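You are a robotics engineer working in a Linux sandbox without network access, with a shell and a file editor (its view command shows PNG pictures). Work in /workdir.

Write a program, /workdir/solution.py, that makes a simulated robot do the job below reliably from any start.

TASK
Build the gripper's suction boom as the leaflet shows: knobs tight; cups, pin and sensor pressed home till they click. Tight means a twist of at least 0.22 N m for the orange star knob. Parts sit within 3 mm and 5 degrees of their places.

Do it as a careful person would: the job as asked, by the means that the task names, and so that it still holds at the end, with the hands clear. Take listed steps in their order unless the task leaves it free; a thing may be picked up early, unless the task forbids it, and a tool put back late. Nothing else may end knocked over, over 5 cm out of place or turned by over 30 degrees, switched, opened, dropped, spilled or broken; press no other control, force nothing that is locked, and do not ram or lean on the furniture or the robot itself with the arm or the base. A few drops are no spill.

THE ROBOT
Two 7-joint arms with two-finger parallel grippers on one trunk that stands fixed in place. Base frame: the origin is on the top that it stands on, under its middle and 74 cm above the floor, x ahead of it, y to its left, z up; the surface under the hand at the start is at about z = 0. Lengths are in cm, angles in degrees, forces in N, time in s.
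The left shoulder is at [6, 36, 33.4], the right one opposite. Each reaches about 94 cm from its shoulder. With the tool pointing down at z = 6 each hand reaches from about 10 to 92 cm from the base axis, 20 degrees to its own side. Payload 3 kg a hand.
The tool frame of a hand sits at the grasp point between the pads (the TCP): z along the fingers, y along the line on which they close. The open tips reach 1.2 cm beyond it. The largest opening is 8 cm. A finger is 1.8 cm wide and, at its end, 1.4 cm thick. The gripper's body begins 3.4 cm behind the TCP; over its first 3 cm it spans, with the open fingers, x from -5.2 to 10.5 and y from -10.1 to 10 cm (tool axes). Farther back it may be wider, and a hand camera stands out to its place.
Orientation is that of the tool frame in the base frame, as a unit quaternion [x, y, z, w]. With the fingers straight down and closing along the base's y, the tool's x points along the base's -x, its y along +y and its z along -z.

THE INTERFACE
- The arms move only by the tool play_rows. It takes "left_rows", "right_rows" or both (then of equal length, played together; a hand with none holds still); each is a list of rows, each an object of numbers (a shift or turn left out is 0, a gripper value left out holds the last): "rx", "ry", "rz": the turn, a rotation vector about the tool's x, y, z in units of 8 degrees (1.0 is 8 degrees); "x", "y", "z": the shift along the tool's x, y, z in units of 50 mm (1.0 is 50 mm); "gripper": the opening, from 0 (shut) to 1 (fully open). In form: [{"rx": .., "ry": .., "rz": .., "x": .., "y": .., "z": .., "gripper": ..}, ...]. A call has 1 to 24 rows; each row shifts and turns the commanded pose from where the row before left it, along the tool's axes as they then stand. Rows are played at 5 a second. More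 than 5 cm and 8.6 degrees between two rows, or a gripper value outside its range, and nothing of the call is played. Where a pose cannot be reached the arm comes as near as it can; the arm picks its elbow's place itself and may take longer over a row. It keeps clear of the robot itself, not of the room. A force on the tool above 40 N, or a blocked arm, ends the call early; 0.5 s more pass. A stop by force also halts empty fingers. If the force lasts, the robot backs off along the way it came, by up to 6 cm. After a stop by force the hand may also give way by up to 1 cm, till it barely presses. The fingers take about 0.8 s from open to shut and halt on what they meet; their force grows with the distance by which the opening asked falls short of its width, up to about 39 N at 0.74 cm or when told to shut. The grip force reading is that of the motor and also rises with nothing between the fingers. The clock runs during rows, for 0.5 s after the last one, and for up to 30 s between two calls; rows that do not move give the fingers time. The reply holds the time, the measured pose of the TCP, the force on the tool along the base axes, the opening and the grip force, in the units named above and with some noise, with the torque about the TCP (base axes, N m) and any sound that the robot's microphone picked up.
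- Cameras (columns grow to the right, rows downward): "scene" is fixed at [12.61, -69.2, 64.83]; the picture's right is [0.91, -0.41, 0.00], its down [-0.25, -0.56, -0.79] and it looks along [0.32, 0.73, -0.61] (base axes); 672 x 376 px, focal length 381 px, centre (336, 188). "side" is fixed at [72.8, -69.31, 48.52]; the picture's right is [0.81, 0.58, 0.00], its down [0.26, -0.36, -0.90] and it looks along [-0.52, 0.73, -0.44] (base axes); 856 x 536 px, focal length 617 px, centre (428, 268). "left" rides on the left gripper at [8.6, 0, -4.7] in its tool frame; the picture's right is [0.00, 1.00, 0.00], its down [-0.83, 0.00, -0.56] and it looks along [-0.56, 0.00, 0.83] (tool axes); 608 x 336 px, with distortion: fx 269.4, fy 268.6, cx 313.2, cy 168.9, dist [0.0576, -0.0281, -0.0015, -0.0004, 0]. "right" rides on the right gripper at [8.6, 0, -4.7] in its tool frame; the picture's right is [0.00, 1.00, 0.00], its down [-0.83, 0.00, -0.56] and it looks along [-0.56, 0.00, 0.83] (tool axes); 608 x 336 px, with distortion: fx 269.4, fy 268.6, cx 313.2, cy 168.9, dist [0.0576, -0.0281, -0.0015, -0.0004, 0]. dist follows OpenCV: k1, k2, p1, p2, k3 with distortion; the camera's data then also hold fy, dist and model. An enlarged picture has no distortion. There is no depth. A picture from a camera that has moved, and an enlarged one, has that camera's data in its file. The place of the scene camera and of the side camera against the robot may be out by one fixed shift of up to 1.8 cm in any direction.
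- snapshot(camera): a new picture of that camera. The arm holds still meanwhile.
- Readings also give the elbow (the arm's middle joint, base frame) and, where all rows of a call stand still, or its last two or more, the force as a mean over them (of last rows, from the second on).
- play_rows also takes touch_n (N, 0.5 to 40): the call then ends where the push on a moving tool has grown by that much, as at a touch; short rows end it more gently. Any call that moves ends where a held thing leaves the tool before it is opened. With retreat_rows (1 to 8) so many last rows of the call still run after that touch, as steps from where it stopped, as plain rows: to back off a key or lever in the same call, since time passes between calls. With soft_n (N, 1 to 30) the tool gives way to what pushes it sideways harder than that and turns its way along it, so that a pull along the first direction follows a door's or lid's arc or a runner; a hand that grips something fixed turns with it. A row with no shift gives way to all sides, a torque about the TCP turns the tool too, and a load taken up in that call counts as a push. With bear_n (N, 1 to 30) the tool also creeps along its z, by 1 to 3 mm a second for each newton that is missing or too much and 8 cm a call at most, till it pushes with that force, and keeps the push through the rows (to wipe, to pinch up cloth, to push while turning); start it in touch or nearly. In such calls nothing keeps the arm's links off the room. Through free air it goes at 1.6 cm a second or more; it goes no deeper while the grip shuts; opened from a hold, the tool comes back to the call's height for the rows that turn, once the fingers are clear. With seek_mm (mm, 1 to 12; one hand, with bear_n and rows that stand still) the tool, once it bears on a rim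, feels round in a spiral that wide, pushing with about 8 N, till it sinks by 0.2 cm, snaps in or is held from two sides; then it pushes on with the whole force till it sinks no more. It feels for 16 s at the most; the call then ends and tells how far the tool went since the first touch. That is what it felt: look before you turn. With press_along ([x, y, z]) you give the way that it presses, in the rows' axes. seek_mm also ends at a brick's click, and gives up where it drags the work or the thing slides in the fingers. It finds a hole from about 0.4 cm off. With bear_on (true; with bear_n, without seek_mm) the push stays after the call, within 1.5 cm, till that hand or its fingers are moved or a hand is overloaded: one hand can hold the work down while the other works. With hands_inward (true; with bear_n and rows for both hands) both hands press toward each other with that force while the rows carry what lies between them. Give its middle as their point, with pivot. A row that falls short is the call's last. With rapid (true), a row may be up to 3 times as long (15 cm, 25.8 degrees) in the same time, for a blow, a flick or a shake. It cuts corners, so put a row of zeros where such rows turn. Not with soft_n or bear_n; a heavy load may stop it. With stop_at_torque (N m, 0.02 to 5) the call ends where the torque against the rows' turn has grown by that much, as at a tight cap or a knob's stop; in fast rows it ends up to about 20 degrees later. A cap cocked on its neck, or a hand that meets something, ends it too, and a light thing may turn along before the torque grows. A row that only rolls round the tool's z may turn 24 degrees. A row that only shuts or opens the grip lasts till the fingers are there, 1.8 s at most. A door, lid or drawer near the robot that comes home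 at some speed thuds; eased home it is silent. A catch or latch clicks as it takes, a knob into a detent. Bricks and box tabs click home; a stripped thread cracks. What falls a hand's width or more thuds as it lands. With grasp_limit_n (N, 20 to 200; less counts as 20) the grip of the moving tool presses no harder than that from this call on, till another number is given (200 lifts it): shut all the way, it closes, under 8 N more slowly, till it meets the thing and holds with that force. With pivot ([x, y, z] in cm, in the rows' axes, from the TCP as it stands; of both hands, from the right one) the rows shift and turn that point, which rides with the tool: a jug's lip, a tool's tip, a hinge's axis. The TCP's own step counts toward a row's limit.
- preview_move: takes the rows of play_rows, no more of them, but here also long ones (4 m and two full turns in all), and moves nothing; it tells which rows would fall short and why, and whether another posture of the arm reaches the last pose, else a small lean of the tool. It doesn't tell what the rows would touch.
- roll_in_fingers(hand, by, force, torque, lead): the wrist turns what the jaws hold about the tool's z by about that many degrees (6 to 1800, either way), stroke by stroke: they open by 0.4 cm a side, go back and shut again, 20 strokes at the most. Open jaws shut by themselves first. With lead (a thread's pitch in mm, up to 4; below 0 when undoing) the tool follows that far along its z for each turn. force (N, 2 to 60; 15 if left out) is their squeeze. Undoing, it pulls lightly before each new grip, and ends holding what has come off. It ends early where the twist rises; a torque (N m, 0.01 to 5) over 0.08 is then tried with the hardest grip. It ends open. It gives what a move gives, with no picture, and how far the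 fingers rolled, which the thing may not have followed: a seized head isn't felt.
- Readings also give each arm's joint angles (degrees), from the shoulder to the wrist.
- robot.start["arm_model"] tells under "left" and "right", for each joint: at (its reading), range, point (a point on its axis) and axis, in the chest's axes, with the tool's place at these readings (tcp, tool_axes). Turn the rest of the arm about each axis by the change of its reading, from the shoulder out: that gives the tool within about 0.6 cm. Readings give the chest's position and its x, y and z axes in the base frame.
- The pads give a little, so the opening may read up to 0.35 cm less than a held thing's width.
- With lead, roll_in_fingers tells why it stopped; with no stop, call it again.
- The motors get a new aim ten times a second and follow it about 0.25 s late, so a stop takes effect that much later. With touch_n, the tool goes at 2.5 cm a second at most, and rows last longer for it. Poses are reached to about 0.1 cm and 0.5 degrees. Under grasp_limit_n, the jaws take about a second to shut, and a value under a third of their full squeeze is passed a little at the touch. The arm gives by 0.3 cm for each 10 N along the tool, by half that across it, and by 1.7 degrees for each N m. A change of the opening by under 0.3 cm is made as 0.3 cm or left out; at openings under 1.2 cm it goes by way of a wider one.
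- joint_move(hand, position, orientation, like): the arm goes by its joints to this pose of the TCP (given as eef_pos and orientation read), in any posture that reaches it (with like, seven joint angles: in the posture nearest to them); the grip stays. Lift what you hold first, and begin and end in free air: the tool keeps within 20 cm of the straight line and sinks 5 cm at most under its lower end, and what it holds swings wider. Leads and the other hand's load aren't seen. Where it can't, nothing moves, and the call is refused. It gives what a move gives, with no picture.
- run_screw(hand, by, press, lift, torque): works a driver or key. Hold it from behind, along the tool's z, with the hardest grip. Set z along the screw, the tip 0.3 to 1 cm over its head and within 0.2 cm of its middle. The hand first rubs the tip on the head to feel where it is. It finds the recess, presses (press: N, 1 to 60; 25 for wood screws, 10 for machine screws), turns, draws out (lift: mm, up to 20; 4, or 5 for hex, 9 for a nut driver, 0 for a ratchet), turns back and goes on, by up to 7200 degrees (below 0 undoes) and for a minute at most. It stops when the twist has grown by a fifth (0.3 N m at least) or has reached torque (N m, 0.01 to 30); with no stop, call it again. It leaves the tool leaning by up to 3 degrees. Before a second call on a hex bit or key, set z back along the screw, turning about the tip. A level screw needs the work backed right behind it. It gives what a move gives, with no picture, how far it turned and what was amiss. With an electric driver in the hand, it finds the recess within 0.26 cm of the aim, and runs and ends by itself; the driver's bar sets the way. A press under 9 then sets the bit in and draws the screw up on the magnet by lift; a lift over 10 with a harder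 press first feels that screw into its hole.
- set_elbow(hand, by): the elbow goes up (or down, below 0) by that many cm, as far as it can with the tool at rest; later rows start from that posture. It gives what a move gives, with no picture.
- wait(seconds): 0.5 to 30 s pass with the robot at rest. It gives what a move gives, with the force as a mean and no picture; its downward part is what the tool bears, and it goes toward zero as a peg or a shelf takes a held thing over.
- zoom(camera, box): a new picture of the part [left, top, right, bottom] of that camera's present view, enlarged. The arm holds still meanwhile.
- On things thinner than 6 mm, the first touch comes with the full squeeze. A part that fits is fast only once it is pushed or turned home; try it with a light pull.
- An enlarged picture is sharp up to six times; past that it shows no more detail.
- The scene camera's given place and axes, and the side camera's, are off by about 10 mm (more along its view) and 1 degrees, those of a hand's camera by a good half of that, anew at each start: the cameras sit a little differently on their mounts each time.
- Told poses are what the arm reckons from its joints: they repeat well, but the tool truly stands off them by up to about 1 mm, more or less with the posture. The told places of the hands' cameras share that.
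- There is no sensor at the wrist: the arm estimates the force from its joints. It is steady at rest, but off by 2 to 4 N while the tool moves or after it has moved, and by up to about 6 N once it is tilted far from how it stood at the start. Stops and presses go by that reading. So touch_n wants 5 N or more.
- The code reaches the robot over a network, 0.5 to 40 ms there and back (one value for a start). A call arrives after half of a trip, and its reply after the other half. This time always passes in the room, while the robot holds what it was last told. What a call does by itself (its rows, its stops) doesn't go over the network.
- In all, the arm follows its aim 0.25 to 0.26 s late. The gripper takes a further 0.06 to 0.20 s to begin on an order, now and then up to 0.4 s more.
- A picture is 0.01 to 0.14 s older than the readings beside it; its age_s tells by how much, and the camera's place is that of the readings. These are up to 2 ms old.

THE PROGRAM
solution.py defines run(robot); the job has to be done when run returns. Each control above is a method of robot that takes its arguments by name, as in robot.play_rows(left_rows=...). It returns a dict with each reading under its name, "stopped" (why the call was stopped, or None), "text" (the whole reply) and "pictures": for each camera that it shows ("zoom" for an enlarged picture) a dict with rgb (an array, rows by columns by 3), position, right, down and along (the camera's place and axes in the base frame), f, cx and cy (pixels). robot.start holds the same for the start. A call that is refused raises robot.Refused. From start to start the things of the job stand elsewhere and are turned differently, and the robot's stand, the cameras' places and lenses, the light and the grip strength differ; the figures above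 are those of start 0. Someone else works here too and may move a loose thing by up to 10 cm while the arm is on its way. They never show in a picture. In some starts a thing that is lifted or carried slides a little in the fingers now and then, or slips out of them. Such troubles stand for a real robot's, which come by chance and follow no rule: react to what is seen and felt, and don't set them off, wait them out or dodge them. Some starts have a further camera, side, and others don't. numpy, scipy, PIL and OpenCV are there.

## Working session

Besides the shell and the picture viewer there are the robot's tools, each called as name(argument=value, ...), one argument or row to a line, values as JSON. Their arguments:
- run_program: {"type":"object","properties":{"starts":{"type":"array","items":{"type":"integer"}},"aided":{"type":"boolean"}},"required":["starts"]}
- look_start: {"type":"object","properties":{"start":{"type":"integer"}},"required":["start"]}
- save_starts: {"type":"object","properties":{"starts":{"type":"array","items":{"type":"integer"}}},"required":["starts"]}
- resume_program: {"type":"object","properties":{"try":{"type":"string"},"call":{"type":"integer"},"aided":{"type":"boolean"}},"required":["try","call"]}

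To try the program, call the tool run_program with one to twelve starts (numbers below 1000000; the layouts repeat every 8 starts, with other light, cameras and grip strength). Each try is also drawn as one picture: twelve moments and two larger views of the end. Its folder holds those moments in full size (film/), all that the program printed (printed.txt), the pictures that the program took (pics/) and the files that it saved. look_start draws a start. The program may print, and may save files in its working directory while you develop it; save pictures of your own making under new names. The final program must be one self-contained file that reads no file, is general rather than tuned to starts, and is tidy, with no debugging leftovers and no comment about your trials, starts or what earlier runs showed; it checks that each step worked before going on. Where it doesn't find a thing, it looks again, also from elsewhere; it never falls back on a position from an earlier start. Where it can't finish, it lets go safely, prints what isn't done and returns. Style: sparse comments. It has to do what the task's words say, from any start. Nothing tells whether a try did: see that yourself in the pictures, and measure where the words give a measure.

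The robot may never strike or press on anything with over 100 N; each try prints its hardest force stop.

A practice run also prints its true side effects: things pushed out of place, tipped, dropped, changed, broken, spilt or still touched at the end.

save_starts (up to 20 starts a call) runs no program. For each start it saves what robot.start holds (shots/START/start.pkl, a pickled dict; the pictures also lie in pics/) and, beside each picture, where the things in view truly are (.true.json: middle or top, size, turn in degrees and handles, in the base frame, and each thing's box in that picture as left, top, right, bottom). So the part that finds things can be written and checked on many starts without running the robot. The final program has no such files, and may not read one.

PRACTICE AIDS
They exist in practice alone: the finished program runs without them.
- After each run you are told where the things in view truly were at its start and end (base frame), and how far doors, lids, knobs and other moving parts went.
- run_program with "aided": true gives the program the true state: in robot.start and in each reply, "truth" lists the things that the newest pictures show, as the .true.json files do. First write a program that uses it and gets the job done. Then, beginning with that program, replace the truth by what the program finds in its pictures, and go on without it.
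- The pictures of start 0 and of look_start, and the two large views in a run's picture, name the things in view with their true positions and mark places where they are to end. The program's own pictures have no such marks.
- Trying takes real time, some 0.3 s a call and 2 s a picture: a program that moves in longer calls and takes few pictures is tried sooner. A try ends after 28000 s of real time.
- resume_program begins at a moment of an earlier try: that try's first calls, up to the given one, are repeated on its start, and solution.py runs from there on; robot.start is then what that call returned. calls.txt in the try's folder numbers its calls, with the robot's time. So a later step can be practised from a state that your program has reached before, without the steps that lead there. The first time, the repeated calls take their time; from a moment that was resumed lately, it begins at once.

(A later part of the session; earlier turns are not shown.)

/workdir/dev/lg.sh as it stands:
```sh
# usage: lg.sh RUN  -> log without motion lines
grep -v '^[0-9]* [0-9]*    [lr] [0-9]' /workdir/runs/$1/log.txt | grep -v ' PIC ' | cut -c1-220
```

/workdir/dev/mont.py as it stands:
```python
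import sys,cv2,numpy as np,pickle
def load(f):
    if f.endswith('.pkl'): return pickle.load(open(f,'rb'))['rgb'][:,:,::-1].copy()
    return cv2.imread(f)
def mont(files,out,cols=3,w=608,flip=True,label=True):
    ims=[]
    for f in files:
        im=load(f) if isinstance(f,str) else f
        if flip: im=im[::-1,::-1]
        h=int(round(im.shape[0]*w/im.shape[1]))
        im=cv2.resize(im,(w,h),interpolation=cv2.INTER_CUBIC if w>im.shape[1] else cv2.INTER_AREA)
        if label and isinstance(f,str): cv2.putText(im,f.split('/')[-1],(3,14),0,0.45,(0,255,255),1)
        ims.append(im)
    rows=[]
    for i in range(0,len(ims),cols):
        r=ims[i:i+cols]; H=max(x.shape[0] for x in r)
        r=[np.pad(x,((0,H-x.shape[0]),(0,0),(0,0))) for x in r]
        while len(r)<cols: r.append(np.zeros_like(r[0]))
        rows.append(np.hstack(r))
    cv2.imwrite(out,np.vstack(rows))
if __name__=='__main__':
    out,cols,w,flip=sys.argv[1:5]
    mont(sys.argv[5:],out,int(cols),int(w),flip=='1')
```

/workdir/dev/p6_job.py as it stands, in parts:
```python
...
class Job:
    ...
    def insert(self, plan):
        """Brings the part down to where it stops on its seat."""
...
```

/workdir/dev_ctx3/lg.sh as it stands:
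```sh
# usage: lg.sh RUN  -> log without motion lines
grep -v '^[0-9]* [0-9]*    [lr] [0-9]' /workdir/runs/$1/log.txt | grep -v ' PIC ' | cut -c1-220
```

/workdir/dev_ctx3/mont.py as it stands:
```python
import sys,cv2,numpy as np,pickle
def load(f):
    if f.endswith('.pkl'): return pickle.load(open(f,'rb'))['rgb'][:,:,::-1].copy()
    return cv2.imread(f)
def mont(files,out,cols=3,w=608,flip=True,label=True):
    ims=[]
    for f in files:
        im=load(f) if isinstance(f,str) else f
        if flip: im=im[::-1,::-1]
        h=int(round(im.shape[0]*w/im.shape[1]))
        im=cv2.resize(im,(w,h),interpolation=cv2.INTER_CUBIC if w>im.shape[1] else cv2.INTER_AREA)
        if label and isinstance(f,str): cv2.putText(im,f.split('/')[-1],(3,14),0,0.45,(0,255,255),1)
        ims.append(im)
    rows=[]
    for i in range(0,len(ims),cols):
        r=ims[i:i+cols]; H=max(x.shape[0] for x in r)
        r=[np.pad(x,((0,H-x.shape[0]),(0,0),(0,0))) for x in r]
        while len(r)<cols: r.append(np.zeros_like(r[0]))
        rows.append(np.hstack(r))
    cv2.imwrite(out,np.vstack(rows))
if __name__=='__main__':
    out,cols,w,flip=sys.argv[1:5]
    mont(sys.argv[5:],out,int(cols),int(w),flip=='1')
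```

run_program(
  starts=[0,1,2,4,5,6,7,11],
  aided=true,
)

```text
start 0: the program ran to its end; ended at 2370 s after 2025 calls; force stops 1, the hardest at 40 N; side effects: pressed on fence west with the arm or base; picture: runs/022_start0/film.png
truly, at the start (base frame, cm): black cup arm middle [29.5, 30.5, 3.7], turned -88.0 degrees; yellow stem spring middle [41.3, 29.7, 1.7], turned -90.0 degrees; black cup arm middle [29.9, 38.3, 3.7], turned -87.0 degrees; yellow stem spring middle [40.6, 36.3, 1.7], turned -73.0 degrees; black cup arm middle [40.3, 50.4, 3.7], turned -60.0 degrees; yellow stem spring middle [44.6, 39.7, 1.7], turned -78.0 degrees; red locator block middle [26.0, -28.3, 1.5], turned -91.0 degrees; blue bellows cup middle [43.0, -19.0, 2.9], turned -90.0 degrees; blue bellows cup middle [43.0, -27.0, 2.9], turned -90.0 degrees; blue bellows cup middle [43.0, -35.0, 2.9], turned -90.0 degrees; tall locating pin middle [26.0, -37.0, 5.6], turned -90.0 degrees; orange-tipped sensor middle [32.0, -37.0, 4.6], turned -90.0 degrees; orange star knob middle [45.7, 20.9, 1.2], turned -68.0 degrees; orange star knob middle [38.1, -1.1, 1.2], turned -70.0 degrees; orange star knob middle [38.9, 16.4, 1.2], turned -90.0 degrees; orange star knob middle [47.0, 9.4, 1.2], turned -112.0 degrees
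truly, at the end (base frame, cm): black cup arm middle [32.3, -13.5, 8.9], turned -90.0 degrees; yellow stem spring middle [34.9, -13.5, 9.9], turned -121.0 degrees; black cup arm middle [27.6, -2.6, 8.8], turned 90.0 degrees; yellow stem spring middle [35.1, 19.4, 9.7], turned -134.0 degrees; black cup arm middle [32.4, 19.5, 8.8], turned -90.0 degrees; yellow stem spring middle [24.8, -2.6, 9.7], turned 134.0 degrees; red locator block middle [29.9, -29.1, 1.5], turned -31.0 degrees; blue bellows cup middle [35.0, -13.6, 13.7], turned -132.0 degrees; blue bellows cup middle [24.6, -2.6, 13.5], turned -28.0 degrees; blue bellows cup middle [35.4, 19.5, 13.5], turned -30.0 degrees; tall locating pin middle [26.0, -37.0, 5.6], turned -90.0 degrees; orange-tipped sensor middle [32.0, -37.0, 4.6], turned -90.0 degrees; orange star knob middle [30.0, -13.5, 9.4], turned 146.0 degrees; orange star knob middle [27.4, -3.5, 9.8], turned -22.0 degrees; orange star knob middle [34.1, -11.5, 1.4], turned -74.0 degrees; orange star knob middle [47.0, 9.4, 1.2], turned -112.0 degrees
skipped ('block', 2)
skipped ('knob', 1)
skipped ('knob', 3)
done

start 1: the program ran to its end; ended at 1720 s after 1284 calls; force stops 1, the hardest at 62 N; side effects: none; picture: runs/022_start1/film.png
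truly, at the start (base frame, cm): black cup arm middle [26.8, 48.5, 3.7], turned -79.0 degrees; yellow stem spring middle [35.2, 40.4, 1.7], turned -66.0 degrees; black cup arm middle [12.0, 51.4, 3.7], turned -98.0 degrees; yellow stem spring middle [35.3, 46.1, 1.7], turned -71.0 degrees; black cup arm middle [20.0, 60.3, 3.7], turned -61.0 degrees; yellow stem spring middle [35.6, 60.7, 1.7], turned -94.0 degrees; red locator block middle [24.0, -10.5, 1.5], turned -114.0 degrees; blue bellows cup middle [38.0, -4.0, 2.9], turned -90.0 degrees; blue bellows cup middle [38.0, -12.0, 2.9], turned -90.0 degrees; blue bellows cup middle [38.0, -20.0, 2.9], turned -90.0 degrees; tall locating pin middle [21.0, -22.0, 5.6], turned -90.0 degrees; orange-tipped sensor middle [27.0, -22.0, 4.6], turned -90.0 degrees; orange star knob middle [39.1, 33.3, 1.2], turned -100.0 degrees; orange star knob middle [29.1, 15.1, 1.2], turned -127.0 degrees; orange star knob middle [32.4, 31.9, 1.2], turned -70.0 degrees; orange star knob middle [32.4, 5.8, 1.2], turned -121.0 degrees
truly, at the end (base frame, cm): black cup arm middle [27.3, 1.5, 8.9], turned -90.0 degrees; yellow stem spring middle [35.2, 40.4, 1.7], turned -66.0 degrees; black cup arm middle [22.7, 12.6, 8.9], turned 89.0 degrees; yellow stem spring middle [35.3, 46.1, 1.7], turned -71.0 degrees; black cup arm middle [27.3, 34.5, 8.9], turned -90.0 degrees; yellow stem spring middle [35.6, 60.7, 1.7], turned -94.0 degrees; red locator block middle [25.0, 23.5, 6.7], turned -90.0 degrees; blue bellows cup middle [38.0, -4.0, 2.9], turned -90.0 degrees; blue bellows cup middle [38.0, -12.0, 2.9], turned -90.0 degrees; blue bellows cup middle [38.0, -20.0, 2.9], turned -90.0 degrees; tall locating pin middle [21.0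, -22.0, 5.6], turned -90.0 degrees; orange-tipped sensor middle [27.0, -22.0, 4.6], turned -90.0 degrees; orange star knob middle [25.0, 12.5, 9.4], turned 26.0 degrees; orange star knob middle [25.2, 19.3, 8.2], turned -154.0 degrees; orange star knob middle [-3.7, 10.3, 1.2], turned 113.0 degrees; orange star knob middle [25.0, 23.5, 9.4], turned -135.0 degrees
skipped ('knob', 1)
failed: Refused('row 1 steps farther than a row can; nothing moved')

start 2: the program ran to its end; ended at 1960 s after 1314 calls; force stops 3, the hardest at 40 N; side effects: none; picture: runs/022_start2/film.png
truly, at the start (base frame, cm): black cup arm middle [29.2, 33.1, 3.7], turned -96.0 degrees; yellow stem spring middle [50.0, 24.2, 1.7], turned -117.0 degrees; black cup arm middle [24.5, 40.8, 3.7], turned -93.0 degrees; yellow stem spring middle [48.3, 33.0, 1.7], turned -63.0 degrees; black cup arm middle [34.3, 49.0, 3.7], turned -103.0 degrees; yellow stem spring middle [47.5, 42.1, 1.7], turned -62.0 degrees; red locator block middle [28.7, -28.5, 1.5], turned -85.0 degrees; blue bellows cup middle [43.0, -19.0, 2.9], turned -90.0 degrees; blue bellows cup middle [43.0, -27.0, 2.9], turned -90.0 degrees; blue bellows cup middle [43.0, -35.0, 2.9], turned -90.0 degrees; tall locating pin middle [26.0, -37.0, 5.6], turned -90.0 degrees; orange-tipped sensor middle [32.0, -37.0, 4.6], turned -90.0 degrees; orange star knob middle [36.7, 9.4, 1.2], turned -123.0 degrees; orange star knob middle [44.0, 12.4, 1.2], turned -106.0 degrees; orange star knob middle [38.8, 0.6, 1.2], turned -110.0 degrees; orange star knob middle [36.6, -7.3, 1.2], turned -126.0 degrees
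truly, at the end (base frame, cm): black cup arm middle [32.3, -13.6, 8.9], turned -90.0 degrees; yellow stem spring middle [35.0, -13.6, 9.9], turned 125.0 degrees; black cup arm middle [27.7, -2.5, 8.9], turned 90.0 degrees; yellow stem spring middle [35.0, 19.5, 9.9], turned -63.0 degrees; black cup arm middle [32.3, 19.5, 8.9], turned -90.0 degrees; yellow stem spring middle [25.0, -2.5, 9.9], turned -167.0 degrees; red locator block middle [30.0, 8.5, 6.7], turned -90.0 degrees; blue bellows cup middle [35.0, -13.6, 13.7], turned -136.0 degrees; blue bellows cup middle [25.0, -2.5, 13.8], turned -76.0 degrees; blue bellows cup middle [35.0, 19.5, 13.7], turned -30.0 degrees; tall locating pin middle [25.0, 8.4, 12.4], turned -46.0 degrees; orange-tipped sensor middle [35.0, 8.5, 11.3], turned -15.0 degrees; orange star knob middle [30.0, 19.5, 9.4], turned -136.0 degrees; orange star knob middle [30.0, 8.5, 9.4], turned -91.0 degrees; orange star knob middle [30.0, -13.5, 9.4], turned -8.0 degrees; orange star knob middle [30.0, -2.5, 9.4], turned -109.0 degrees
done

start 4: the program ran to its end; ended at 781 s after 531 calls; force stops 0; side effects: none; picture: runs/022_start4/film.png
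truly, at the start (base frame, cm): black cup arm middle [25.9, 38.2, 3.7], turned -96.0 degrees; yellow stem spring middle [42.8, 29.1, 1.7], turned -74.0 degrees; black cup arm middle [29.2, 44.0, 3.7], turned -90.0 degrees; yellow stem spring middle [35.6, 35.2, 1.7], turned -80.0 degrees; black cup arm middle [19.2, 49.9, 3.7], turned -97.0 degrees; yellow stem spring middle [40.9, 38.5, 1.7], turned -127.0 degrees; red locator block middle [26.1, -22.2, 1.5], turned -111.0 degrees; blue bellows cup middle [43.0, -14.0, 2.9], turned -90.0 degrees; blue bellows cup middle [43.0, -22.0, 2.9], turned -90.0 degrees; blue bellows cup middle [43.0, -30.0, 2.9], turned -90.0 degrees; tall locating pin middle [26.0, -32.0, 5.6], turned -90.0 degrees; orange-tipped sensor middle [32.0, -32.0, 4.6], turned -90.0 degrees; orange star knob middle [38.1, 16.6, 1.2], turned -110.0 degrees; orange star knob middle [38.8, 5.2, 1.2], turned -73.0 degrees; orange star knob middle [41.2, 22.8, 1.2], turned -118.0 degrees; orange star knob middle [33.9, -1.9, 1.2], turned -117.0 degrees
truly, at the end (base frame, cm): black cup arm middle [27.7, 2.5, 8.9], turned 90.0 degrees; yellow stem spring middle [42.8, 29.1, 1.7], turned -74.0 degrees; black cup arm middle [32.3, 24.5, 8.9], turned -90.0 degrees; yellow stem spring middle [35.6, 35.2, 1.7], turned -80.0 degrees; black cup arm middle [32.3, -8.5, 8.9], turned -90.0 degrees; yellow stem spring middle [40.9, 38.5, 1.7], turned -127.0 degrees; red locator block middle [30.0, 13.5, 6.7], turned -90.0 degrees; blue bellows cup middle [43.0, -14.0, 2.9], turned -90.0 degrees; blue bellows cup middle [43.0, -22.0, 2.9], turned -90.0 degrees; blue bellows cup middle [43.0, -30.0, 2.9], turned -90.0 degrees; tall locating pin middle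 [26.0, -32.0, 5.6], turned -90.0 degrees; orange-tipped sensor middle [32.0, -32.0, 4.6], turned -90.0 degrees; orange star knob middle [45.9, 0.1, 1.2], turned 30.0 degrees; orange star knob middle [38.8, 5.2, 1.2], turned -73.0 degrees; orange star knob middle [49.9, 42.1, 1.2], turned 30.0 degrees; orange star knob middle [29.8, 31.0, 8.3], turned -131.0 degrees
failed: Refused('row 1 steps farther than a row can; nothing moved')

start 5: the program ran to its end; ended at 20 s after 16 calls; force stops 1, the hardest at 40 N; side effects: none; picture: runs/022_start5/film.png
truly, at the start (base frame, cm): black cup arm middle [17.7, 21.8, 3.7], turned -59.0 degrees; yellow stem spring middle [39.2, 21.0, 1.7], turned -70.0 degrees; black cup arm middle [30.6, 22.5, 3.7], turned -90.0 degrees; yellow stem spring middle [45.6, 18.6, 1.7], turned -88.0 degrees; black cup arm middle [35.7, 40.3, 3.7], turned -96.0 degrees; yellow stem spring middle [32.1, 34.8, 1.7], turned -59.0 degrees; red locator block middle [28.1, -38.5, 1.5], turned -96.0 degrees; blue bellows cup middle [43.0, -29.0, 2.9], turned -90.0 degrees; blue bellows cup middle [43.0, -37.0, 2.9], turned -90.0 degrees; blue bellows cup middle [43.0, -45.0, 2.9], turned -90.0 degrees; tall locating pin middle [26.0, -47.0, 5.6], turned -90.0 degrees; orange-tipped sensor middle [32.0, -47.0, 4.6], turned -90.0 degrees; orange star knob middle [41.5, 12.4, 1.2], turned -113.0 degrees; orange star knob middle [37.1, -4.5, 1.2], turned -93.0 degrees; orange star knob middle [43.2, 2.2, 1.2], turned -56.0 degrees; orange star knob middle [43.5, -9.4, 1.2], turned -110.0 degrees
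truly, at the end (base frame, cm): black cup arm middle [17.7, 21.8, 3.7], turned -59.0 degrees; yellow stem spring middle [39.2, 21.0, 1.7], turned -70.0 degrees; black cup arm middle [30.6, 22.5, 3.7], turned -90.0 degrees; yellow stem spring middle [45.6, 18.6, 1.7], turned -88.0 degrees; black cup arm middle [35.7, 40.3, 3.7], turned -96.0 degrees; yellow stem spring middle [32.1, 34.8, 1.7], turned -59.0 degrees; red locator block middle [28.1, -38.5, 1.5], turned -96.0 degrees; blue bellows cup middle [43.0, -29.0, 2.9], turned -90.0 degrees; blue bellows cup middle [43.0, -37.0, 2.9], turned -90.0 degrees; blue bellows cup middle [43.0, -45.0, 2.9], turned -90.0 degrees; tall locating pin middle [26.0, -47.0, 5.6], turned -90.0 degrees; orange-tipped sensor middle [32.0, -47.0, 4.6], turned -90.0 degrees; orange star knob middle [41.5, 12.4, 1.2], turned -113.0 degrees; orange star knob middle [37.1, -4.5, 1.2], turned -93.0 degrees; orange star knob middle [43.2, 2.2, 1.2], turned -56.0 degrees; orange star knob middle [43.5, -9.4, 1.2], turned -110.0 degrees
failed: Trouble('the left hand was stopped: stopped in row 22 (left hand): the force on the tool passed its limit at 40 N (the readings are from after the stop); the commanded pose is now the measured one')

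start 6: the program ran to its end; ended at 20 s after 16 calls; force stops 1, the hardest at 63 N; side effects: none; picture: runs/022_start6/film.png
truly, at the start (base frame, cm): black cup arm middle [17.4, 19.3, 3.7], turned -123.0 degrees; yellow stem spring middle [43.0, 18.6, 1.7], turned -92.0 degrees; black cup arm middle [30.5, 23.6, 3.7], turned -68.0 degrees; yellow stem spring middle [46.7, 27.1, 1.7], turned -101.0 degrees; black cup arm middle [31.8, 34.4, 3.7], turned -79.0 degrees; yellow stem spring middle [51.8, 28.9, 1.7], turned -115.0 degrees; red locator block middle [32.3, -33.4, 1.5], turned -88.0 degrees; blue bellows cup middle [43.0, -29.0, 2.9], turned -90.0 degrees; blue bellows cup middle [43.0, -37.0, 2.9], turned -90.0 degrees; blue bellows cup middle [43.0, -45.0, 2.9], turned -90.0 degrees; tall locating pin middle [26.0, -47.0, 5.6], turned -90.0 degrees; orange-tipped sensor middle [32.0, -47.0, 4.6], turned -90.0 degrees; orange star knob middle [34.1, -3.4, 1.2], turned -84.0 degrees; orange star knob middle [42.3, 6.7, 1.2], turned -87.0 degrees; orange star knob middle [39.9, -6.1, 1.2], turned -92.0 degrees; orange star knob middle [45.7, -5.9, 1.2], turned -115.0 degrees
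truly, at the end (base frame, cm): black cup arm middle [17.4, 19.3, 3.7], turned -123.0 degrees; yellow stem spring middle [43.0, 18.6, 1.7], turned -92.0 degrees; black cup arm middle [30.5, 23.6, 3.7], turned -68.0 degrees; yellow stem spring middle [46.7, 27.1, 1.7], turned -101.0 degrees; black cup arm middle [31.8, 34.4, 3.7], turned -79.0 degrees; yellow stem spring middle [51.8, 28.9, 1.7], turned -115.0 degrees; red locator block middle [32.3, -33.4, 1.5], turned -88.0 degrees; blue bellows cup middle [43.0, -29.0, 2.9], turned -90.0 degrees; blue bellows cup middle [43.0, -37.0, 2.9], turned -90.0 degrees; blue bellows cup middle [43.0, -45.0, 2.9], turned -90.0 degrees; tall locating pin middle [26.0, -47.0, 5.6], turned -90.0 degrees; orange-tipped sensor middle [32.0, -47.0, 4.6], turned -90.0 degrees; orange star knob middle [34.1, -3.4, 1.2], turned -84.0 degrees; orange star knob middle [42.3, 6.7, 1.2], turned -87.0 degrees; orange star knob middle [39.9, -6.1, 1.2], turned -92.0 degrees; orange star knob middle [45.7, -5.9, 1.2], turned -115.0 degrees
failed: Trouble('the left hand was stopped: stopped in row 23 (left hand): the force on the tool passed its limit at 63 N (the readings are from after the stop); the commanded pose is now the measured one')

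start 7: the program ran to its end; ended at 696 s after 390 calls; force stops 1, the hardest at 144 N; side effects: none; picture: runs/022_start7/film.png
truly, at the start (base frame, cm): black cup arm middle [21.7, 30.0, 3.7], turned -91.0 degrees; yellow stem spring middle [38.8, 27.3, 1.7], turned -87.0 degrees; black cup arm middle [25.1, 39.1, 3.7], turned -93.0 degrees; yellow stem spring middle [49.7, 36.0, 1.7], turned -117.0 degrees; black cup arm middle [31.6, 46.8, 3.7], turned -64.0 degrees; yellow stem spring middle [47.1, 30.4, 1.7], turned -76.0 degrees; red locator block middle [28.5, -27.2, 1.5], turned -68.0 degrees; blue bellows cup middle [43.0, -19.0, 2.9], turned -90.0 degrees; blue bellows cup middle [43.0, -27.0, 2.9], turned -90.0 degrees; blue bellows cup middle [43.0, -35.0, 2.9], turned -90.0 degrees; tall locating pin middle [26.0, -37.0, 5.6], turned -90.0 degrees; orange-tipped sensor middle [32.0, -37.0, 4.6], turned -90.0 degrees; orange star knob middle [42.2, 22.7, 1.2], turned -82.0 degrees; orange star knob middle [33.6, 14.2, 1.2], turned -71.0 degrees; orange star knob middle [36.4, 7.8, 1.2], turned -97.0 degrees; orange star knob middle [36.8, -7.4, 1.2], turned -116.0 degrees
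truly, at the end (base frame, cm): black cup arm middle [21.7, 30.0, 3.7], turned -91.0 degrees; yellow stem spring middle [38.8, 27.3, 1.7], turned -87.0 degrees; black cup arm middle [25.1, 39.1, 3.7], turned -93.0 degrees; yellow stem spring middle [49.7, 36.0, 1.7], turned -117.0 degrees; black cup arm middle [31.6, 46.8, 3.7], turned -64.0 degrees; yellow stem spring middle [47.1, 30.4, 1.7], turned -76.0 degrees; red locator block middle [28.5, -27.2, 1.5], turned -68.0 degrees; blue bellows cup middle [43.0, -19.0, 2.9], turned -90.0 degrees; blue bellows cup middle [43.0, -27.0, 2.9], turned -90.0 degrees; blue bellows cup middle [43.0, -35.0, 2.9], turned -90.0 degrees; tall locating pin middle [26.0, -37.0, 5.6], turned -90.0 degrees; orange-tipped sensor middle [32.0, -37.0, 4.6], turned -90.0 degrees; orange star knob middle [42.2, 22.7, 1.2], turned -82.0 degrees; orange star knob middle [33.6, 14.2, 1.2], turned -71.0 degrees; orange star knob middle [36.4, 7.8, 1.2], turned -97.0 degrees; orange star knob middle [36.8, -7.4, 1.2], turned -116.0 degrees
skipped ('arm', 1)
skipped ('arm', 3)
skipped ('arm', 4)
skipped ('block', 2)
done

start 11: the program ran to its end; ended at 924 s after 604 calls; force stops 3, the hardest at 88 N; side effects: none; picture: runs/022_start11/film.png
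truly, at the start (base frame, cm): black cup arm middle [30.4, 40.5, 3.7], turned -93.0 degrees; yellow stem spring middle [46.1, 37.7, 1.7], turned -50.0 degrees; black cup arm middle [25.5, 50.2, 3.7], turned -94.0 degrees; yellow stem spring middle [34.1, 46.9, 1.7], turned -63.0 degrees; black cup arm middle [31.4, 58.1, 3.7], turned -64.0 degrees; yellow stem spring middle [40.6, 54.6, 1.7], turned -107.0 degrees; red locator block middle [15.3, -15.1, 1.5], turned -105.0 degrees; blue bellows cup middle [43.0, -9.0, 2.9], turned -90.0 degrees; blue bellows cup middle [43.0, -17.0, 2.9], turned -90.0 degrees; blue bellows cup middle [43.0, -25.0, 2.9], turned -90.0 degrees; tall locating pin middle [26.0, -27.0, 5.6], turned -90.0 degrees; orange-tipped sensor middle [32.0, -27.0, 4.6], turned -90.0 degrees; orange star knob middle [35.3, 24.3, 1.2], turned -90.0 degrees; orange star knob middle [42.5, 26.4, 1.2], turned -52.0 degrees; orange star knob middle [45.8, 20.2, 1.2], turned -69.0 degrees; orange star knob middle [46.4, 10.3, 1.2], turned -108.0 degrees
truly, at the end (base frame, cm): black cup arm middle [32.3, -3.5, 8.9], turned -90.0 degrees; yellow stem spring middle [46.1, 37.7, 1.7], turned -50.0 degrees; black cup arm middle [27.7, 7.5, 8.9], turned 90.0 degrees; yellow stem spring middle [34.1, 46.9, 1.7], turned -63.0 degrees; black cup arm middle [32.3, 29.6, 8.9], turned -90.0 degrees; yellow stem spring middle [40.6, 54.6, 1.7], turned -107.0 degrees; red locator block middle [30.0, 18.5, 6.7], turned -90.0 degrees; blue bellows cup middle [43.0, -9.0, 2.9], turned -90.0 degrees; blue bellows cup middle [43.0, -17.0, 2.9], turned -90.0 degrees; blue bellows cup middle [43.0, -25.0, 2.9], turned -90.0 degrees; tall locating pin middle [26.0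, -27.0, 5.6], turned -90.0 degrees; orange-tipped sensor middle [32.0, -27.0, 4.6], turned -90.0 degrees; orange star knob middle [45.9, 46.9, 1.2], turned -110.0 degrees; orange star knob middle [42.5, 26.4, 1.2], turned -52.0 degrees; orange star knob middle [38.0, 29.1, 1.2], turned -4.0 degrees; orange star knob middle [13.5, 29.8, 1.4], turned -62.0 degrees
failed: Refused('row 1 steps farther than a row can; nothing moved')
```

```bash
cd /workdir; for s in 5 6; do grep -v PIC runs/022_start$s/log.txt | head -9 | cut -c1-200 | tail -5; done; for s in 7 0 1 2 11; do echo == $s; grep -n 'passed its limit\|blocked\|left the tool\|heard' runs/022_start$s/log.txt | grep -v TROUBLE | cut -c1-250; done; echo == 4; grep -n 'passed its limit\|blocked\|left the tool\|heard' runs/022_start4/log.txt | grep -v TROUBLE | cut -c1-250
```

```text
13 15    l 5  [32.4, 7.89, 35.38] yaw 0 lean 34 F [-1.9, -1.5, 1.5] Tz -0.29 op 7.99 0.1  
16 20    l 24  [41.53, 49.52, 35.89] yaw 31 lean 7 F [1.3, -4.8, 0.6] Tz -0.07 op 7.99 0.0 stopped in row 22 (left hand): the force on the tool passed its limit at 40 N (the readings are from after th
16 20 Traceback (most recent call last):
  File "solution.py", line 1647, in run
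    job.build(); job.finish()
13 15    l 5  [32.54, 7.98, 35.4] yaw 0 lean 34 F [1.3, -1.1, -0.4] Tz -0.24 op 8.0 0.1  
16 20    l 24  [41.36, 49.79, 35.52] yaw 30 lean 6 F [-0.2, -5.8, 1.5] Tz 0.11 op 8.0 0.0 stopped in row 23 (left hand): the force on the tool passed its limit at 63 N (the readings are from after the
16 20 Traceback (most recent call last):
  File "solution.py", line 1647, in run
    job.build(); job.finish()
== 7
393:249 416    r 5  [33.45, -25.09, 9.4] yaw 23 lean 15 F [3.7, 1.6, 2.0] Tz 0.02 op 5.03 0.6 stopped in row 5 (right hand): the force on the tool passed its limit at 144 N (the readings are from after the stop) {'head pan, tilt': [13.4, 64.0]}
== 0
819:761 534    l 24  [55.43, 34.81, 36.18] yaw -20 lean 8 F [-0.1, 0.1, -0.4] Tz -0.03 op 5.0 0.0 stopped in row 12 (left hand): the arm was blocked (forearm on something outside) {'the left forearm leant on something, up to 180 N': '', 'hardest pres
821:763 536    l 15  [55.08, 35.87, 36.48] yaw -18 lean 8 F [0.6, 0.0, -1.3] Tz 0.07 op 5.0 0.0 stopped in row 2 (left hand): the arm was blocked (forearm on something outside) {'the left forearm leant on something, up to 140 N': '', 'hardest press o
823:765 539    l 15  [55.02, 35.85, 36.48] yaw -18 lean 8 F [-0.1, 0.4, -0.5] Tz 0.19 op 5.0 0.0 stopped in row 2 (left hand): the arm was blocked (forearm on something outside) {'the left forearm leant on something, up to 42 N': '', 'hardest press o
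825:767 541    l 15  [54.44, 36.84, 36.6] yaw -16 lean 7 F [-0.1, -0.2, -1.7] Tz 0.08 op 5.0 0.1 stopped in row 3 (left hand): the arm was blocked (forearm on something outside) {'the left forearm leant on something, up to 272 N': '', 'hardest press 
827:769 545    l 15  [54.45, 36.87, 36.77] yaw -16 lean 7 F [-0.4, -0.5, -1.1] Tz 0.05 op 5.0 0.1 stopped in row 2 (left hand): the arm was blocked (forearm on something outside) {'the left forearm leant on something, up to 69 N': '', 'hardest press 
829:771 547    l 15  [53.85, 38.39, 36.9] yaw -13 lean 7 F [0.1, -0.2, -0.8] Tz 0.1 op 5.0 0.0 stopped in row 3 (left hand): the arm was blocked (forearm on something outside) {'the left forearm leant on something, up to 173 N': '', 'hardest press of
841:782 562    l 8  [50.35, 28.27, 8.79] yaw -80 lean 3 F [-0.5, -0.2, -0.6] Tz -0.22 op 4.2 0.1 stopped in row 7 (left hand): the arm was blocked (forearm on something outside) {'the left forearm leant on something, up to 127 N': '', 'hardest press 
877:810 600    l 3  [30.27, -2.26, 11.22] yaw 180 lean 2 F [-0.6, 0.4, -0.3] Tz -0.13 op 4.2 0.1  {'heard': 'thud, thud', 'hardest press of base, trunk or arm so far': '260 N'}
1107:1044 950    l 24  [43.46, 42.85, 35.0] yaw 27 lean 12 F [-0.6, 0.0, -0.8] Tz 0.07 op 8.01 0.1 stopped in row 19 (left hand): the arm was blocked {'the left forearm leant on something, up to 77 N': '', 'hardest press of base, trunk or arm so far'
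1146:1084 1008    l 24  [39.93, 55.4, 34.09] yaw 30 lean 4 F [-0.2, 0.1, -0.6] Tz -0.14 op 8.01 0.1 stopped in row 5 (left hand): the arm was blocked (forearm on something outside) {'the left forearm leant on something, up to 229 N': '', 'hardest pre
1446:1378 1447    l 24  [40.87, 55.79, 33.83] yaw 36 lean 4 F [-1.0, 0.6, 0.6] Tz 0.05 op 7.98 0.1 stopped in row 5 (left hand): the arm was blocked (forearm on something outside) {'the left forearm leant on something, up to 65 N': '', 'hardest press
1665:1585 1726    l 5  [44.59, 39.51, 2.77] yaw -15 lean 0 F [-0.8, 0.7, -1.2] Tz -0.06 op 1.96 39.2 stopped in row 3 (left hand): the arm was blocked (forearm on something outside) {'the left forearm leant on something, up to 59 N': '', 'hardest pre
1870:1737 1968    r 3  [35.28, 19.57, 13.91] yaw 105 lean 1 F [1.1, -3.8, 19.1] Tz 0.01 op 4.03 38.6  {'heard': 'snap', 'hardest press of base, trunk or arm so far': '260 N'}
1933:1783 2030    r 3  [24.98, -2.8, 14.71] yaw 105 lean 1 F [-7.3, -2.8, 10.8] Tz 0.12 op 4.03 38.6 stopped in row 3 (right hand): the force on the tool passed its limit at 40 N (the readings are from after the stop) {'hardest press of base, trunk o
2209:1967 2293    r 3  [24.87, -2.45, 14.03] yaw 105 lean 9 F [-10.0, -2.9, 18.6] Tz 0.33 op 3.95 39.3  {'heard': 'snap', 'hardest press of base, trunk or arm so far': '260 N'}
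2284:2018 2359    r 3  [34.94, -13.58, 14.08] yaw 89 lean 1 F [-6.4, -2.6, 18.1] Tz 0.19 op 4.03 38.9  {'heard': 'snap', 'hardest press of base, trunk or arm so far': '260 N'}
== 1
963:866 1135    r 2  [25.46, 12.01, 9.49] yaw 136 lean 1 F [3.0, -1.1, 1.6] Tz 0.03 op 0.72 19.2 stopped in row 2 (right hand): the force on the tool passed its limit at 62 N (the readings are from after the stop) 
1395:1283 1720    l 2  [25.15, 1.7, 10.15] yaw -150 lean 2 F [-0.1, 0.6, -0.9] Tz 0.02 op 0.0 0.0 stopped in row 2 (left hand): the held thing left the tool 
== 2
284:253 395    l 23 {'bear_n': 9, 'bear_on': True} [31.87, -28.0, 4.41] yaw -99 lean 12 F [-1.4, 1.2, 0.9] Tz 0.02 op 2.59 0.2 stopped in row 14 (left hand): the force on the tool passed its limit at 40 N (the readings are from after the stop) 
304:271 436    l 24 {'bear_n': 9, 'bear_on': True} [28.33, -27.78, 4.43] yaw -72 lean 12 F [-0.9, 0.7, -0.4] Tz 0.16 op 2.59 0.0 stopped in row 24 (left hand): the force on the tool passed its limit at 40 N (the readings are from after the stop) 
324:288 473    l 24 {'bear_n': 9, 'bear_on': True} [33.15, -26.74, 4.42] yaw -75 lean 12 F [-0.8, 0.4, 0.2] Tz 0.0 op 2.59 0.0 stopped in row 20 (left hand): the force on the tool passed its limit at 40 N (the readings are from after the stop) 
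1250:1136 1724    r 3  [35.04, 19.4, 14.01] yaw 105 lean 0 F [-5.1, -9.4, 19.4] Tz 0.2 op 4.06 32.4  {'heard': 'snap'}
1289:1167 1763    r 3  [25.03, -2.58, 14.12] yaw 105 lean 2 F [-6.9, -3.9, 20.3] Tz 0.0 op 4.06 33.2  {'heard': 'snap'}
1290:1168 1764    r 4  [25.09, -2.71, 14.82] yaw 105 lean 1 F [-0.2, -0.9, 1.8] Tz 0.01 op 4.06 32.8  {'heard': 'pop'}
1365:1219 1832    r 3  [34.93, -13.78, 14.05] yaw 90 lean 1 F [-6.7, -5.4, 27.2] Tz 0.09 op 4.06 33.1  {'heard': 'snap'}
1444:1274 1906    r 3  [35.03, 8.34, 12.98] yaw 119 lean 27 F [-4.0, -11.2, 23.5] Tz 0.14 op 1.79 33.2  {'heard': 'snap'}
1445:1275 1908    r 5  [34.99, 8.57, 13.78] yaw 119 lean 27 F [-0.7, -1.3, 0.4] Tz -0.06 op 1.79 32.9  {'heard': 'pop'}
1484:1306 1947    r 3  [25.0, 8.5, 14.29] yaw 90 lean 46 F [1.3, -3.2, 17.7] Tz -0.01 op 1.34 32.8  {'heard': 'snap'}
== 11
312:270 432    r 8  [30.12, 29.68, 11.18] yaw -120 lean 2 F [0.4, 1.5, 0.1] Tz -0.03 op 4.2 0.0  {'head pan, tilt': [18.2, 66.6], 'heard': 'thud'}
466:424 660    r 24  [30.26, 29.03, 9.7] yaw 119 lean 1 F [0.9, 0.5, -0.4] Tz 0.06 op 0.74 21.5 stopped in row 3 (right hand): the force on the tool passed its limit at 61 N (the readings are from after the stop) {'head pan, tilt': [18.2, 66.6]}
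468:426 660    r 24  [30.27, 29.02, 9.75] yaw 119 lean 1 F [0.3, 1.3, -1.7] Tz -0.02 op 0.74 21.7 stopped in row 2 (right hand): the force on the tool passed its limit at 56 N (the readings are from after the stop) {'head pan, tilt': [18.2, 66.6]}
470:428 662    r 24  [30.21, 29.01, 10.12] yaw 119 lean 1 F [-4.8, -9.1, 15.1] Tz 0.07 op 0.0 2.0 stopped in row 2 (right hand): the force on the tool passed its limit at 88 N (the readings are from after the stop) {'head pan, tilt': [18.2, 66.6]}
552:503 779    r 3  [30.1, 29.7, 11.23] yaw 170 lean 2 F [-0.7, 0.8, -1.0] Tz -0.06 op 4.34 0.0  {'head pan, tilt': [18.2, 66.6], 'heard': 'thud'}
652:603 924    r 3 {'grasp_limit_n': 24} [30.12, 29.74, 10.15] yaw -121 lean 2 F [-0.4, -0.3, -0.6] Tz -0.06 op 0.0 34.4 stopped in row 2 (right hand): the held thing left the tool {'head pan, tilt': [18.2, 66.6]}
== 4
587:530 781    r 3 {'grasp_limit_n': 24} [30.14, 24.57, 10.12] yaw -120 lean 2 F [-1.1, 1.2, 3.5] Tz -0.1 op 0.0 3.0 stopped in row 3 (right hand): the held thing left the tool 
```

View /workdir/runs/022_start5/film.png

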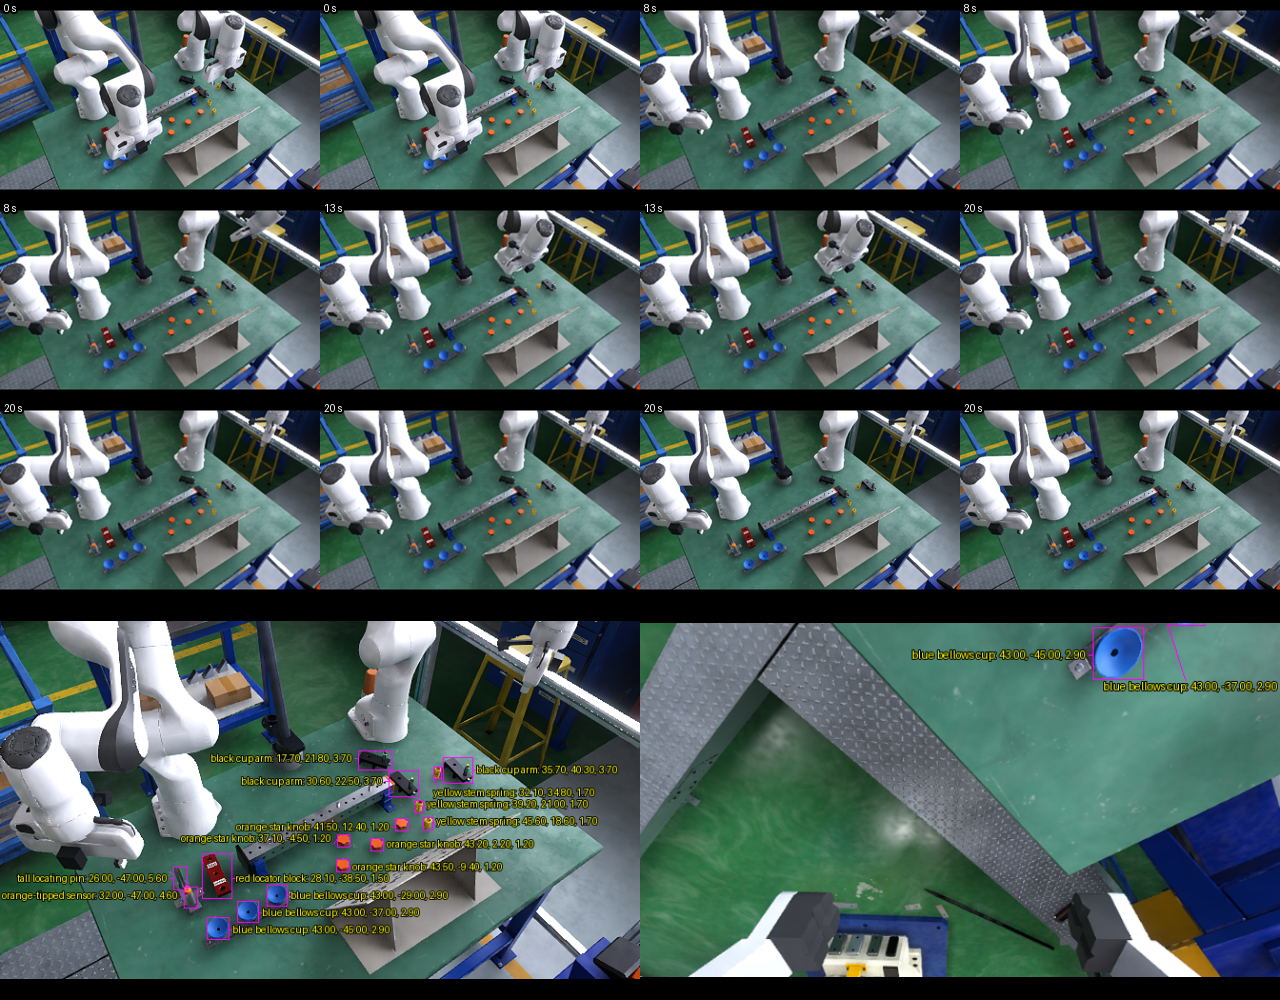

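```bash
cd /workdir; ls runs/022_start5/film runs/022_start0/film shots/5/pics shots/0/pics; python - <<'E'
import sys; sys.path.insert(0,'dev')
from mont import *
mont(['shots/5/pics/000_scene.png','shots/0/pics/000_scene.png','shots/1/pics/000_scene.png','shots/5/pics/000_left.png'],'tmp/a.png',2,672,False)
E
sed -n '819p' runs/022_start0/log.txt; grep -n 'head pan' runs/022_start7/log.txt | head -1
```

```text
runs/022_start0/film:
00_0s.png
01_51s.png
02_127s.png
03_234s.png
04_371s.png
05_576s.png
06_833s.png
07_1027s.png
08_1261s.png
09_1636s.png
10_2013s.png
11_2370s.png

runs/022_start5/film:
00_0s.png
01_0s.png
02_8s.png
03_8s.png
04_8s.png
05_13s.png
06_13s.png
07_20s.png
08_20s.png
09_20s.png
10_20s.png
11_20s.png

shots/0/pics:
000_left.json
000_left.png
000_left.true.json
000_right.json
000_right.png
000_right.true.json
000_scene.json
000_scene.png
000_scene.true.json
000_side.json
000_side.png
000_side.true.json

shots/5/pics:
000_left.json
000_left.png
000_left.true.json
000_right.json
000_right.png
000_right.true.json
000_scene.json
000_scene.png
000_scene.true.json
000_side.json
000_side.png
000_side.true.json
761 534    l 24  [55.43, 34.81, 36.18] yaw -20 lean 8 F [-0.1, 0.1, -0.4] Tz -0.03 op 5.0 0.0 stopped in row 12 (left hand): the arm was blocked (forearm on something outside) {'the left forearm leant on something, up to 180 N': '', 'hardest press of base, trunk or arm so far': '179 N'}
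1:2 5    r 19  [35.04, -60.37, 36.01] yaw -40 lean 0 F [0.2, -1.0, 0.6] Tz 0.06 op 8.0 0.1  {'head pan, tilt': [13.4, 64.0]}
```

View /workdir/tmp/a.png

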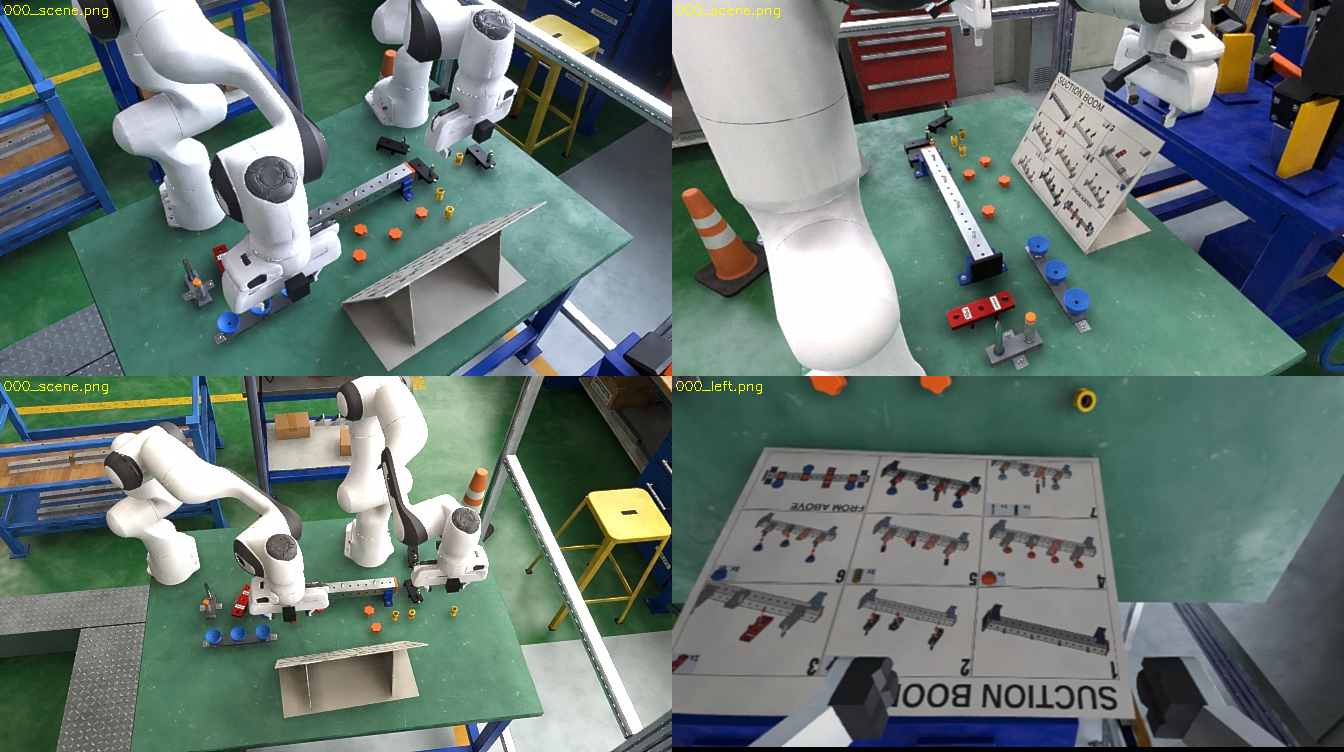

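```bash
cd /workdir; python - <<'E'
import json,numpy as np
from scipy.optimize import least_squares
def rays(n,px,off):
    c=json.load(open(f'shots/{n}/pics/000_scene.json')); o=np.array(c['position'])-[*off,0]
    return [(o,np.array(c['along'])+np.array(c['right'])*(u-c['cx'])/c['f']+np.array(c['down'])*(v-c['cy'])/c['f']) for u,v in px]
A=rays(1,[(513,459-376),(600,615-376),(665,733-376)],(-5,15)); B=rays(5,[(500,10),(600,70),(668,112)],(0,-10)); C=rays(0,[(850-672,34),(1050-672,15)],(0,0))
def res(x):
    out=[]
    for o,d in A+B+C:
        v=np.array(x)-o[1:]; dd=d[1:]/np.linalg.norm(d[1:]); out.append(v[0]*dd[1]-v[1]*dd[0])
    return out
r=least_squares(res,[70,30]); print('rail y,z (layout 0 frame)',r.x,np.round(r.fun,1))
for o,d in A: print('x on rail',(o+d*(r.x[0]-o[1])/d[1]).round(1))
for n,px,off in((1,[(542,714-376),(118,743-376),(487,545-376)],(-5,15)),(5,[(633,238),(69,232),(456,82)],(0,-10)),(0,[(1308-672,356),(1025-672,96)],(0,0))):
    print(n,[(o-d*o[2]/d[2]).round(1)[:2] for o,d in rays(n,px,off)])
import pickle
for n in range(16):
    s=pickle.load(open(f'shots/{n}/start.pkl','rb')); print(n,[k for k in s if 'head' in k],list(s['pictures']),np.round(s['pictures']['scene']['position']),s['left_eef_pos'],s['left_elbow'])
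E
sh dev/lg.sh 022_start7 | grep -v 'truth err' | grep 'PLAN\|TROUBLE\|ROUTE\|preview' | cut -c1-170 | head -40; sed -n '384,393p' runs/022_start7/log.txt | cut -c1-170
```

```text
rail y,z (layout 0 frame) [74.29460935 28.25531012] [-4.4  0.6  3.   0.4  0.8  0.9 -0.2 -1.3]
x on rail [-14.   74.3  19.6]
x on rail [60.2 74.3 29.4]
x on rail [94.5 74.3 33.6]
1 [array([76.6, 62. ]), array([ 74.2, -65. ]), array([11. , 62.4])]
5 [array([75.7, 64. ]), array([ -6.8, -59.9]), array([ 0.6, 69.2])]
0 [array([ 75.8, -58.3]), array([78.6, 62. ])]
0 [] ['scene', 'right', 'left', 'side'] [ 13. -69.  65.] [45.28, 26.29, 37.46] [-1.09, 36.3, 65.29]
1 [] ['scene', 'right', 'left', 'side'] [122.  10. 154.] [45.22, 49.69, 33.05] [1.6, 34.5, 65.7]
2 [] ['scene', 'right', 'left', 'side'] [ 16. -66.  74.] [51.94, 20.89, 27.53] [10.11, 34.31, 65.8]
3 [] ['scene', 'right', 'left', 'side'] [91. 62. 72.] [45.38, 49.53, 35.26] [0.99, 34.4, 65.6]
4 [] ['scene', 'right', 'left', 'side'] [104.  17.  77.] [49.41, 26.42, 32.67] [4.21, 35.1, 65.99]
5 [] ['scene', 'right', 'left', 'side'] [ 99. -54. 111.] [50.12, 11.13, 35.44] [8.99, 33.7, 65.79]
6 [] ['scene', 'right', 'left', 'side'] [105. -57. 103.] [60.86, 17.8, 33.7] [16.5, 32.8, 64.19]
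7 ['head pan, tilt'] ['scene', 'right', 'left', 'side'] [-9.  2. 86.] [49.63, 24.2, 34.51] [4.4, 35.1, 66.0]
8 [] ['scene', 'right', 'left', 'side'] [101. -19.  73.] [50.1, 28.57, 29.29] [5.9, 35.41, 66.1]
9 [] ['scene', 'right', 'left', 'side'] [ 34. -53.  71.] [40.68, 56.98, 30.8] [1.81, 33.5, 65.71]
10 [] ['scene', 'right', 'left', 'side'] [ 25. -72.  66.] [51.47, 24.86, 30.74] [7.31, 34.92, 65.98]
11 ['head pan, tilt'] ['scene', 'right', 'left', 'side'] [-9.  2. 86.] [46.46, 38.49, 37.52] [-0.91, 35.29, 65.3]
12 [] ['scene', 'right', 'left', 'side'] [ 18. -69.  67.] [53.27, 40.61, 29.42] [8.69, 36.19, 65.91]
13 [] ['scene', 'right', 'left', 'side'] [  10. -105.   97.] [55.62, 6.37, 33.1] [15.71, 30.61, 64.1]
14 [] ['scene', 'right', 'left', 'side'] [ 21. -82.  69.] [58.36, 13.22, 33.5] [15.62, 31.99, 64.41]
15 [] ['scene', 'right', 'left', 'side'] [ 32. -61.  81.] [62.67, 28.5, 28.08] [18.02, 34.58, 63.79]
163 249 TROUBLE no hand can get at the part
163 249 TROUBLE no hand can get at the part
163 249 TROUBLE no hand can get at the part
163 249 TROUBLE no hand can get at the part
163 249 TROUBLE no hand can get at the part
163 249 TROUBLE no hand can get at the part
163 249 TROUBLE no hand can get at the part
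169 281 TROUBLE something has been moved
169 281 TROUBLE no hand can get at the part
173 287 TROUBLE something has been moved
173 287 TROUBLE no hand can get at the part
173 287 TROUBLE no hand can get at the part
173 287 TROUBLE no hand can get at the part
173 287 TROUBLE no hand can get at the part
173 287 TROUBLE no hand can get at the part
173 287 TROUBLE no hand can get at the part
173 287 TROUBLE no hand can get at the part
173 287 TROUBLE no hand can get at the part
173 287 TROUBLE no hand can get at the part
173 287 TROUBLE no hand can get at the part
173 287 TROUBLE no hand can get at the part
173 287 TROUBLE no hand can get at the part
173 287 TROUBLE no hand can get at the part
211 362 TROUBLE something has been moved
238 391 TROUBLE no hand can get at the part
238 391 TROUBLE no hand can get at the part
238 391 TROUBLE no hand can get at the part
238 391 TROUBLE no hand can get at the part
238 391 TROUBLE no hand can get at the part
238 391 TROUBLE no hand can get at the part
238 391 TROUBLE no hand can get at the part
238 391 TROUBLE no hand can get at the part
238 391 TROUBLE no hand can get at the part
238 391 TROUBLE no hand can get at the part
238 391 TROUBLE no hand can get at the part
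238 391 TROUBLE no hand can get at the part
238 391 TROUBLE no hand can get at the part
238 391 TROUBLE no hand can get at the part
238 391 TROUBLE no hand can get at the part
238 391 TROUBLE no hand can get at the part
241 411    r 12  [30.79, 7.12, 19.27] yaw 15 lean 34 F [3.0, -0.6, -0.3] Tz 0.09 op 8.0 0.1  {'head pan, tilt': [13.4, 64.0]}
242 411 PIC p0242 right f 786
242 411 BOOM [26.08  0.64  0.   -0.06  0.  ] [-0.11  0.07  0.  ] [ 0.25  0.02 61.6 ]
244 414    r 13  [32.77, -24.94, 15.2] yaw 30 lean 34 F [1.2, 2.0, 1.8] Tz 0.18 op 8.0 0.2  {'head pan, tilt': [13.4, 64.0]}
245 414 PIC p0245 right f 270
246 414 PIC p0246 right f 466
246 414 EXAMINE block [ 28.5  -27.19   0.    21.87   0.  ] -> [ 28.51 -27.2    0.    21.91   0.  ] [ 0.6   0.98 63.51]
246 414     truth err [ 0.01 -0.    0.  ] yaw -0.1 tilt 0 vs 0.0
247 414 PLAN block right mount 2.42 Grasp(u=5.3, z=2.6, width=3.6, spin=0, tilt=-12, skew=0, stroke=0, cost=0.6625, use='mount', roll=0) [0. 0. 1.] [25.98  6.2   5.2  -0.
249 416    r 5  [33.45, -25.09, 9.4] yaw 23 lean 15 F [3.7, 1.6, 2.0] Tz 0.02 op 5.03 0.6 stopped in row 5 (right hand): the force on the tool passed its limit at 144 N (
```

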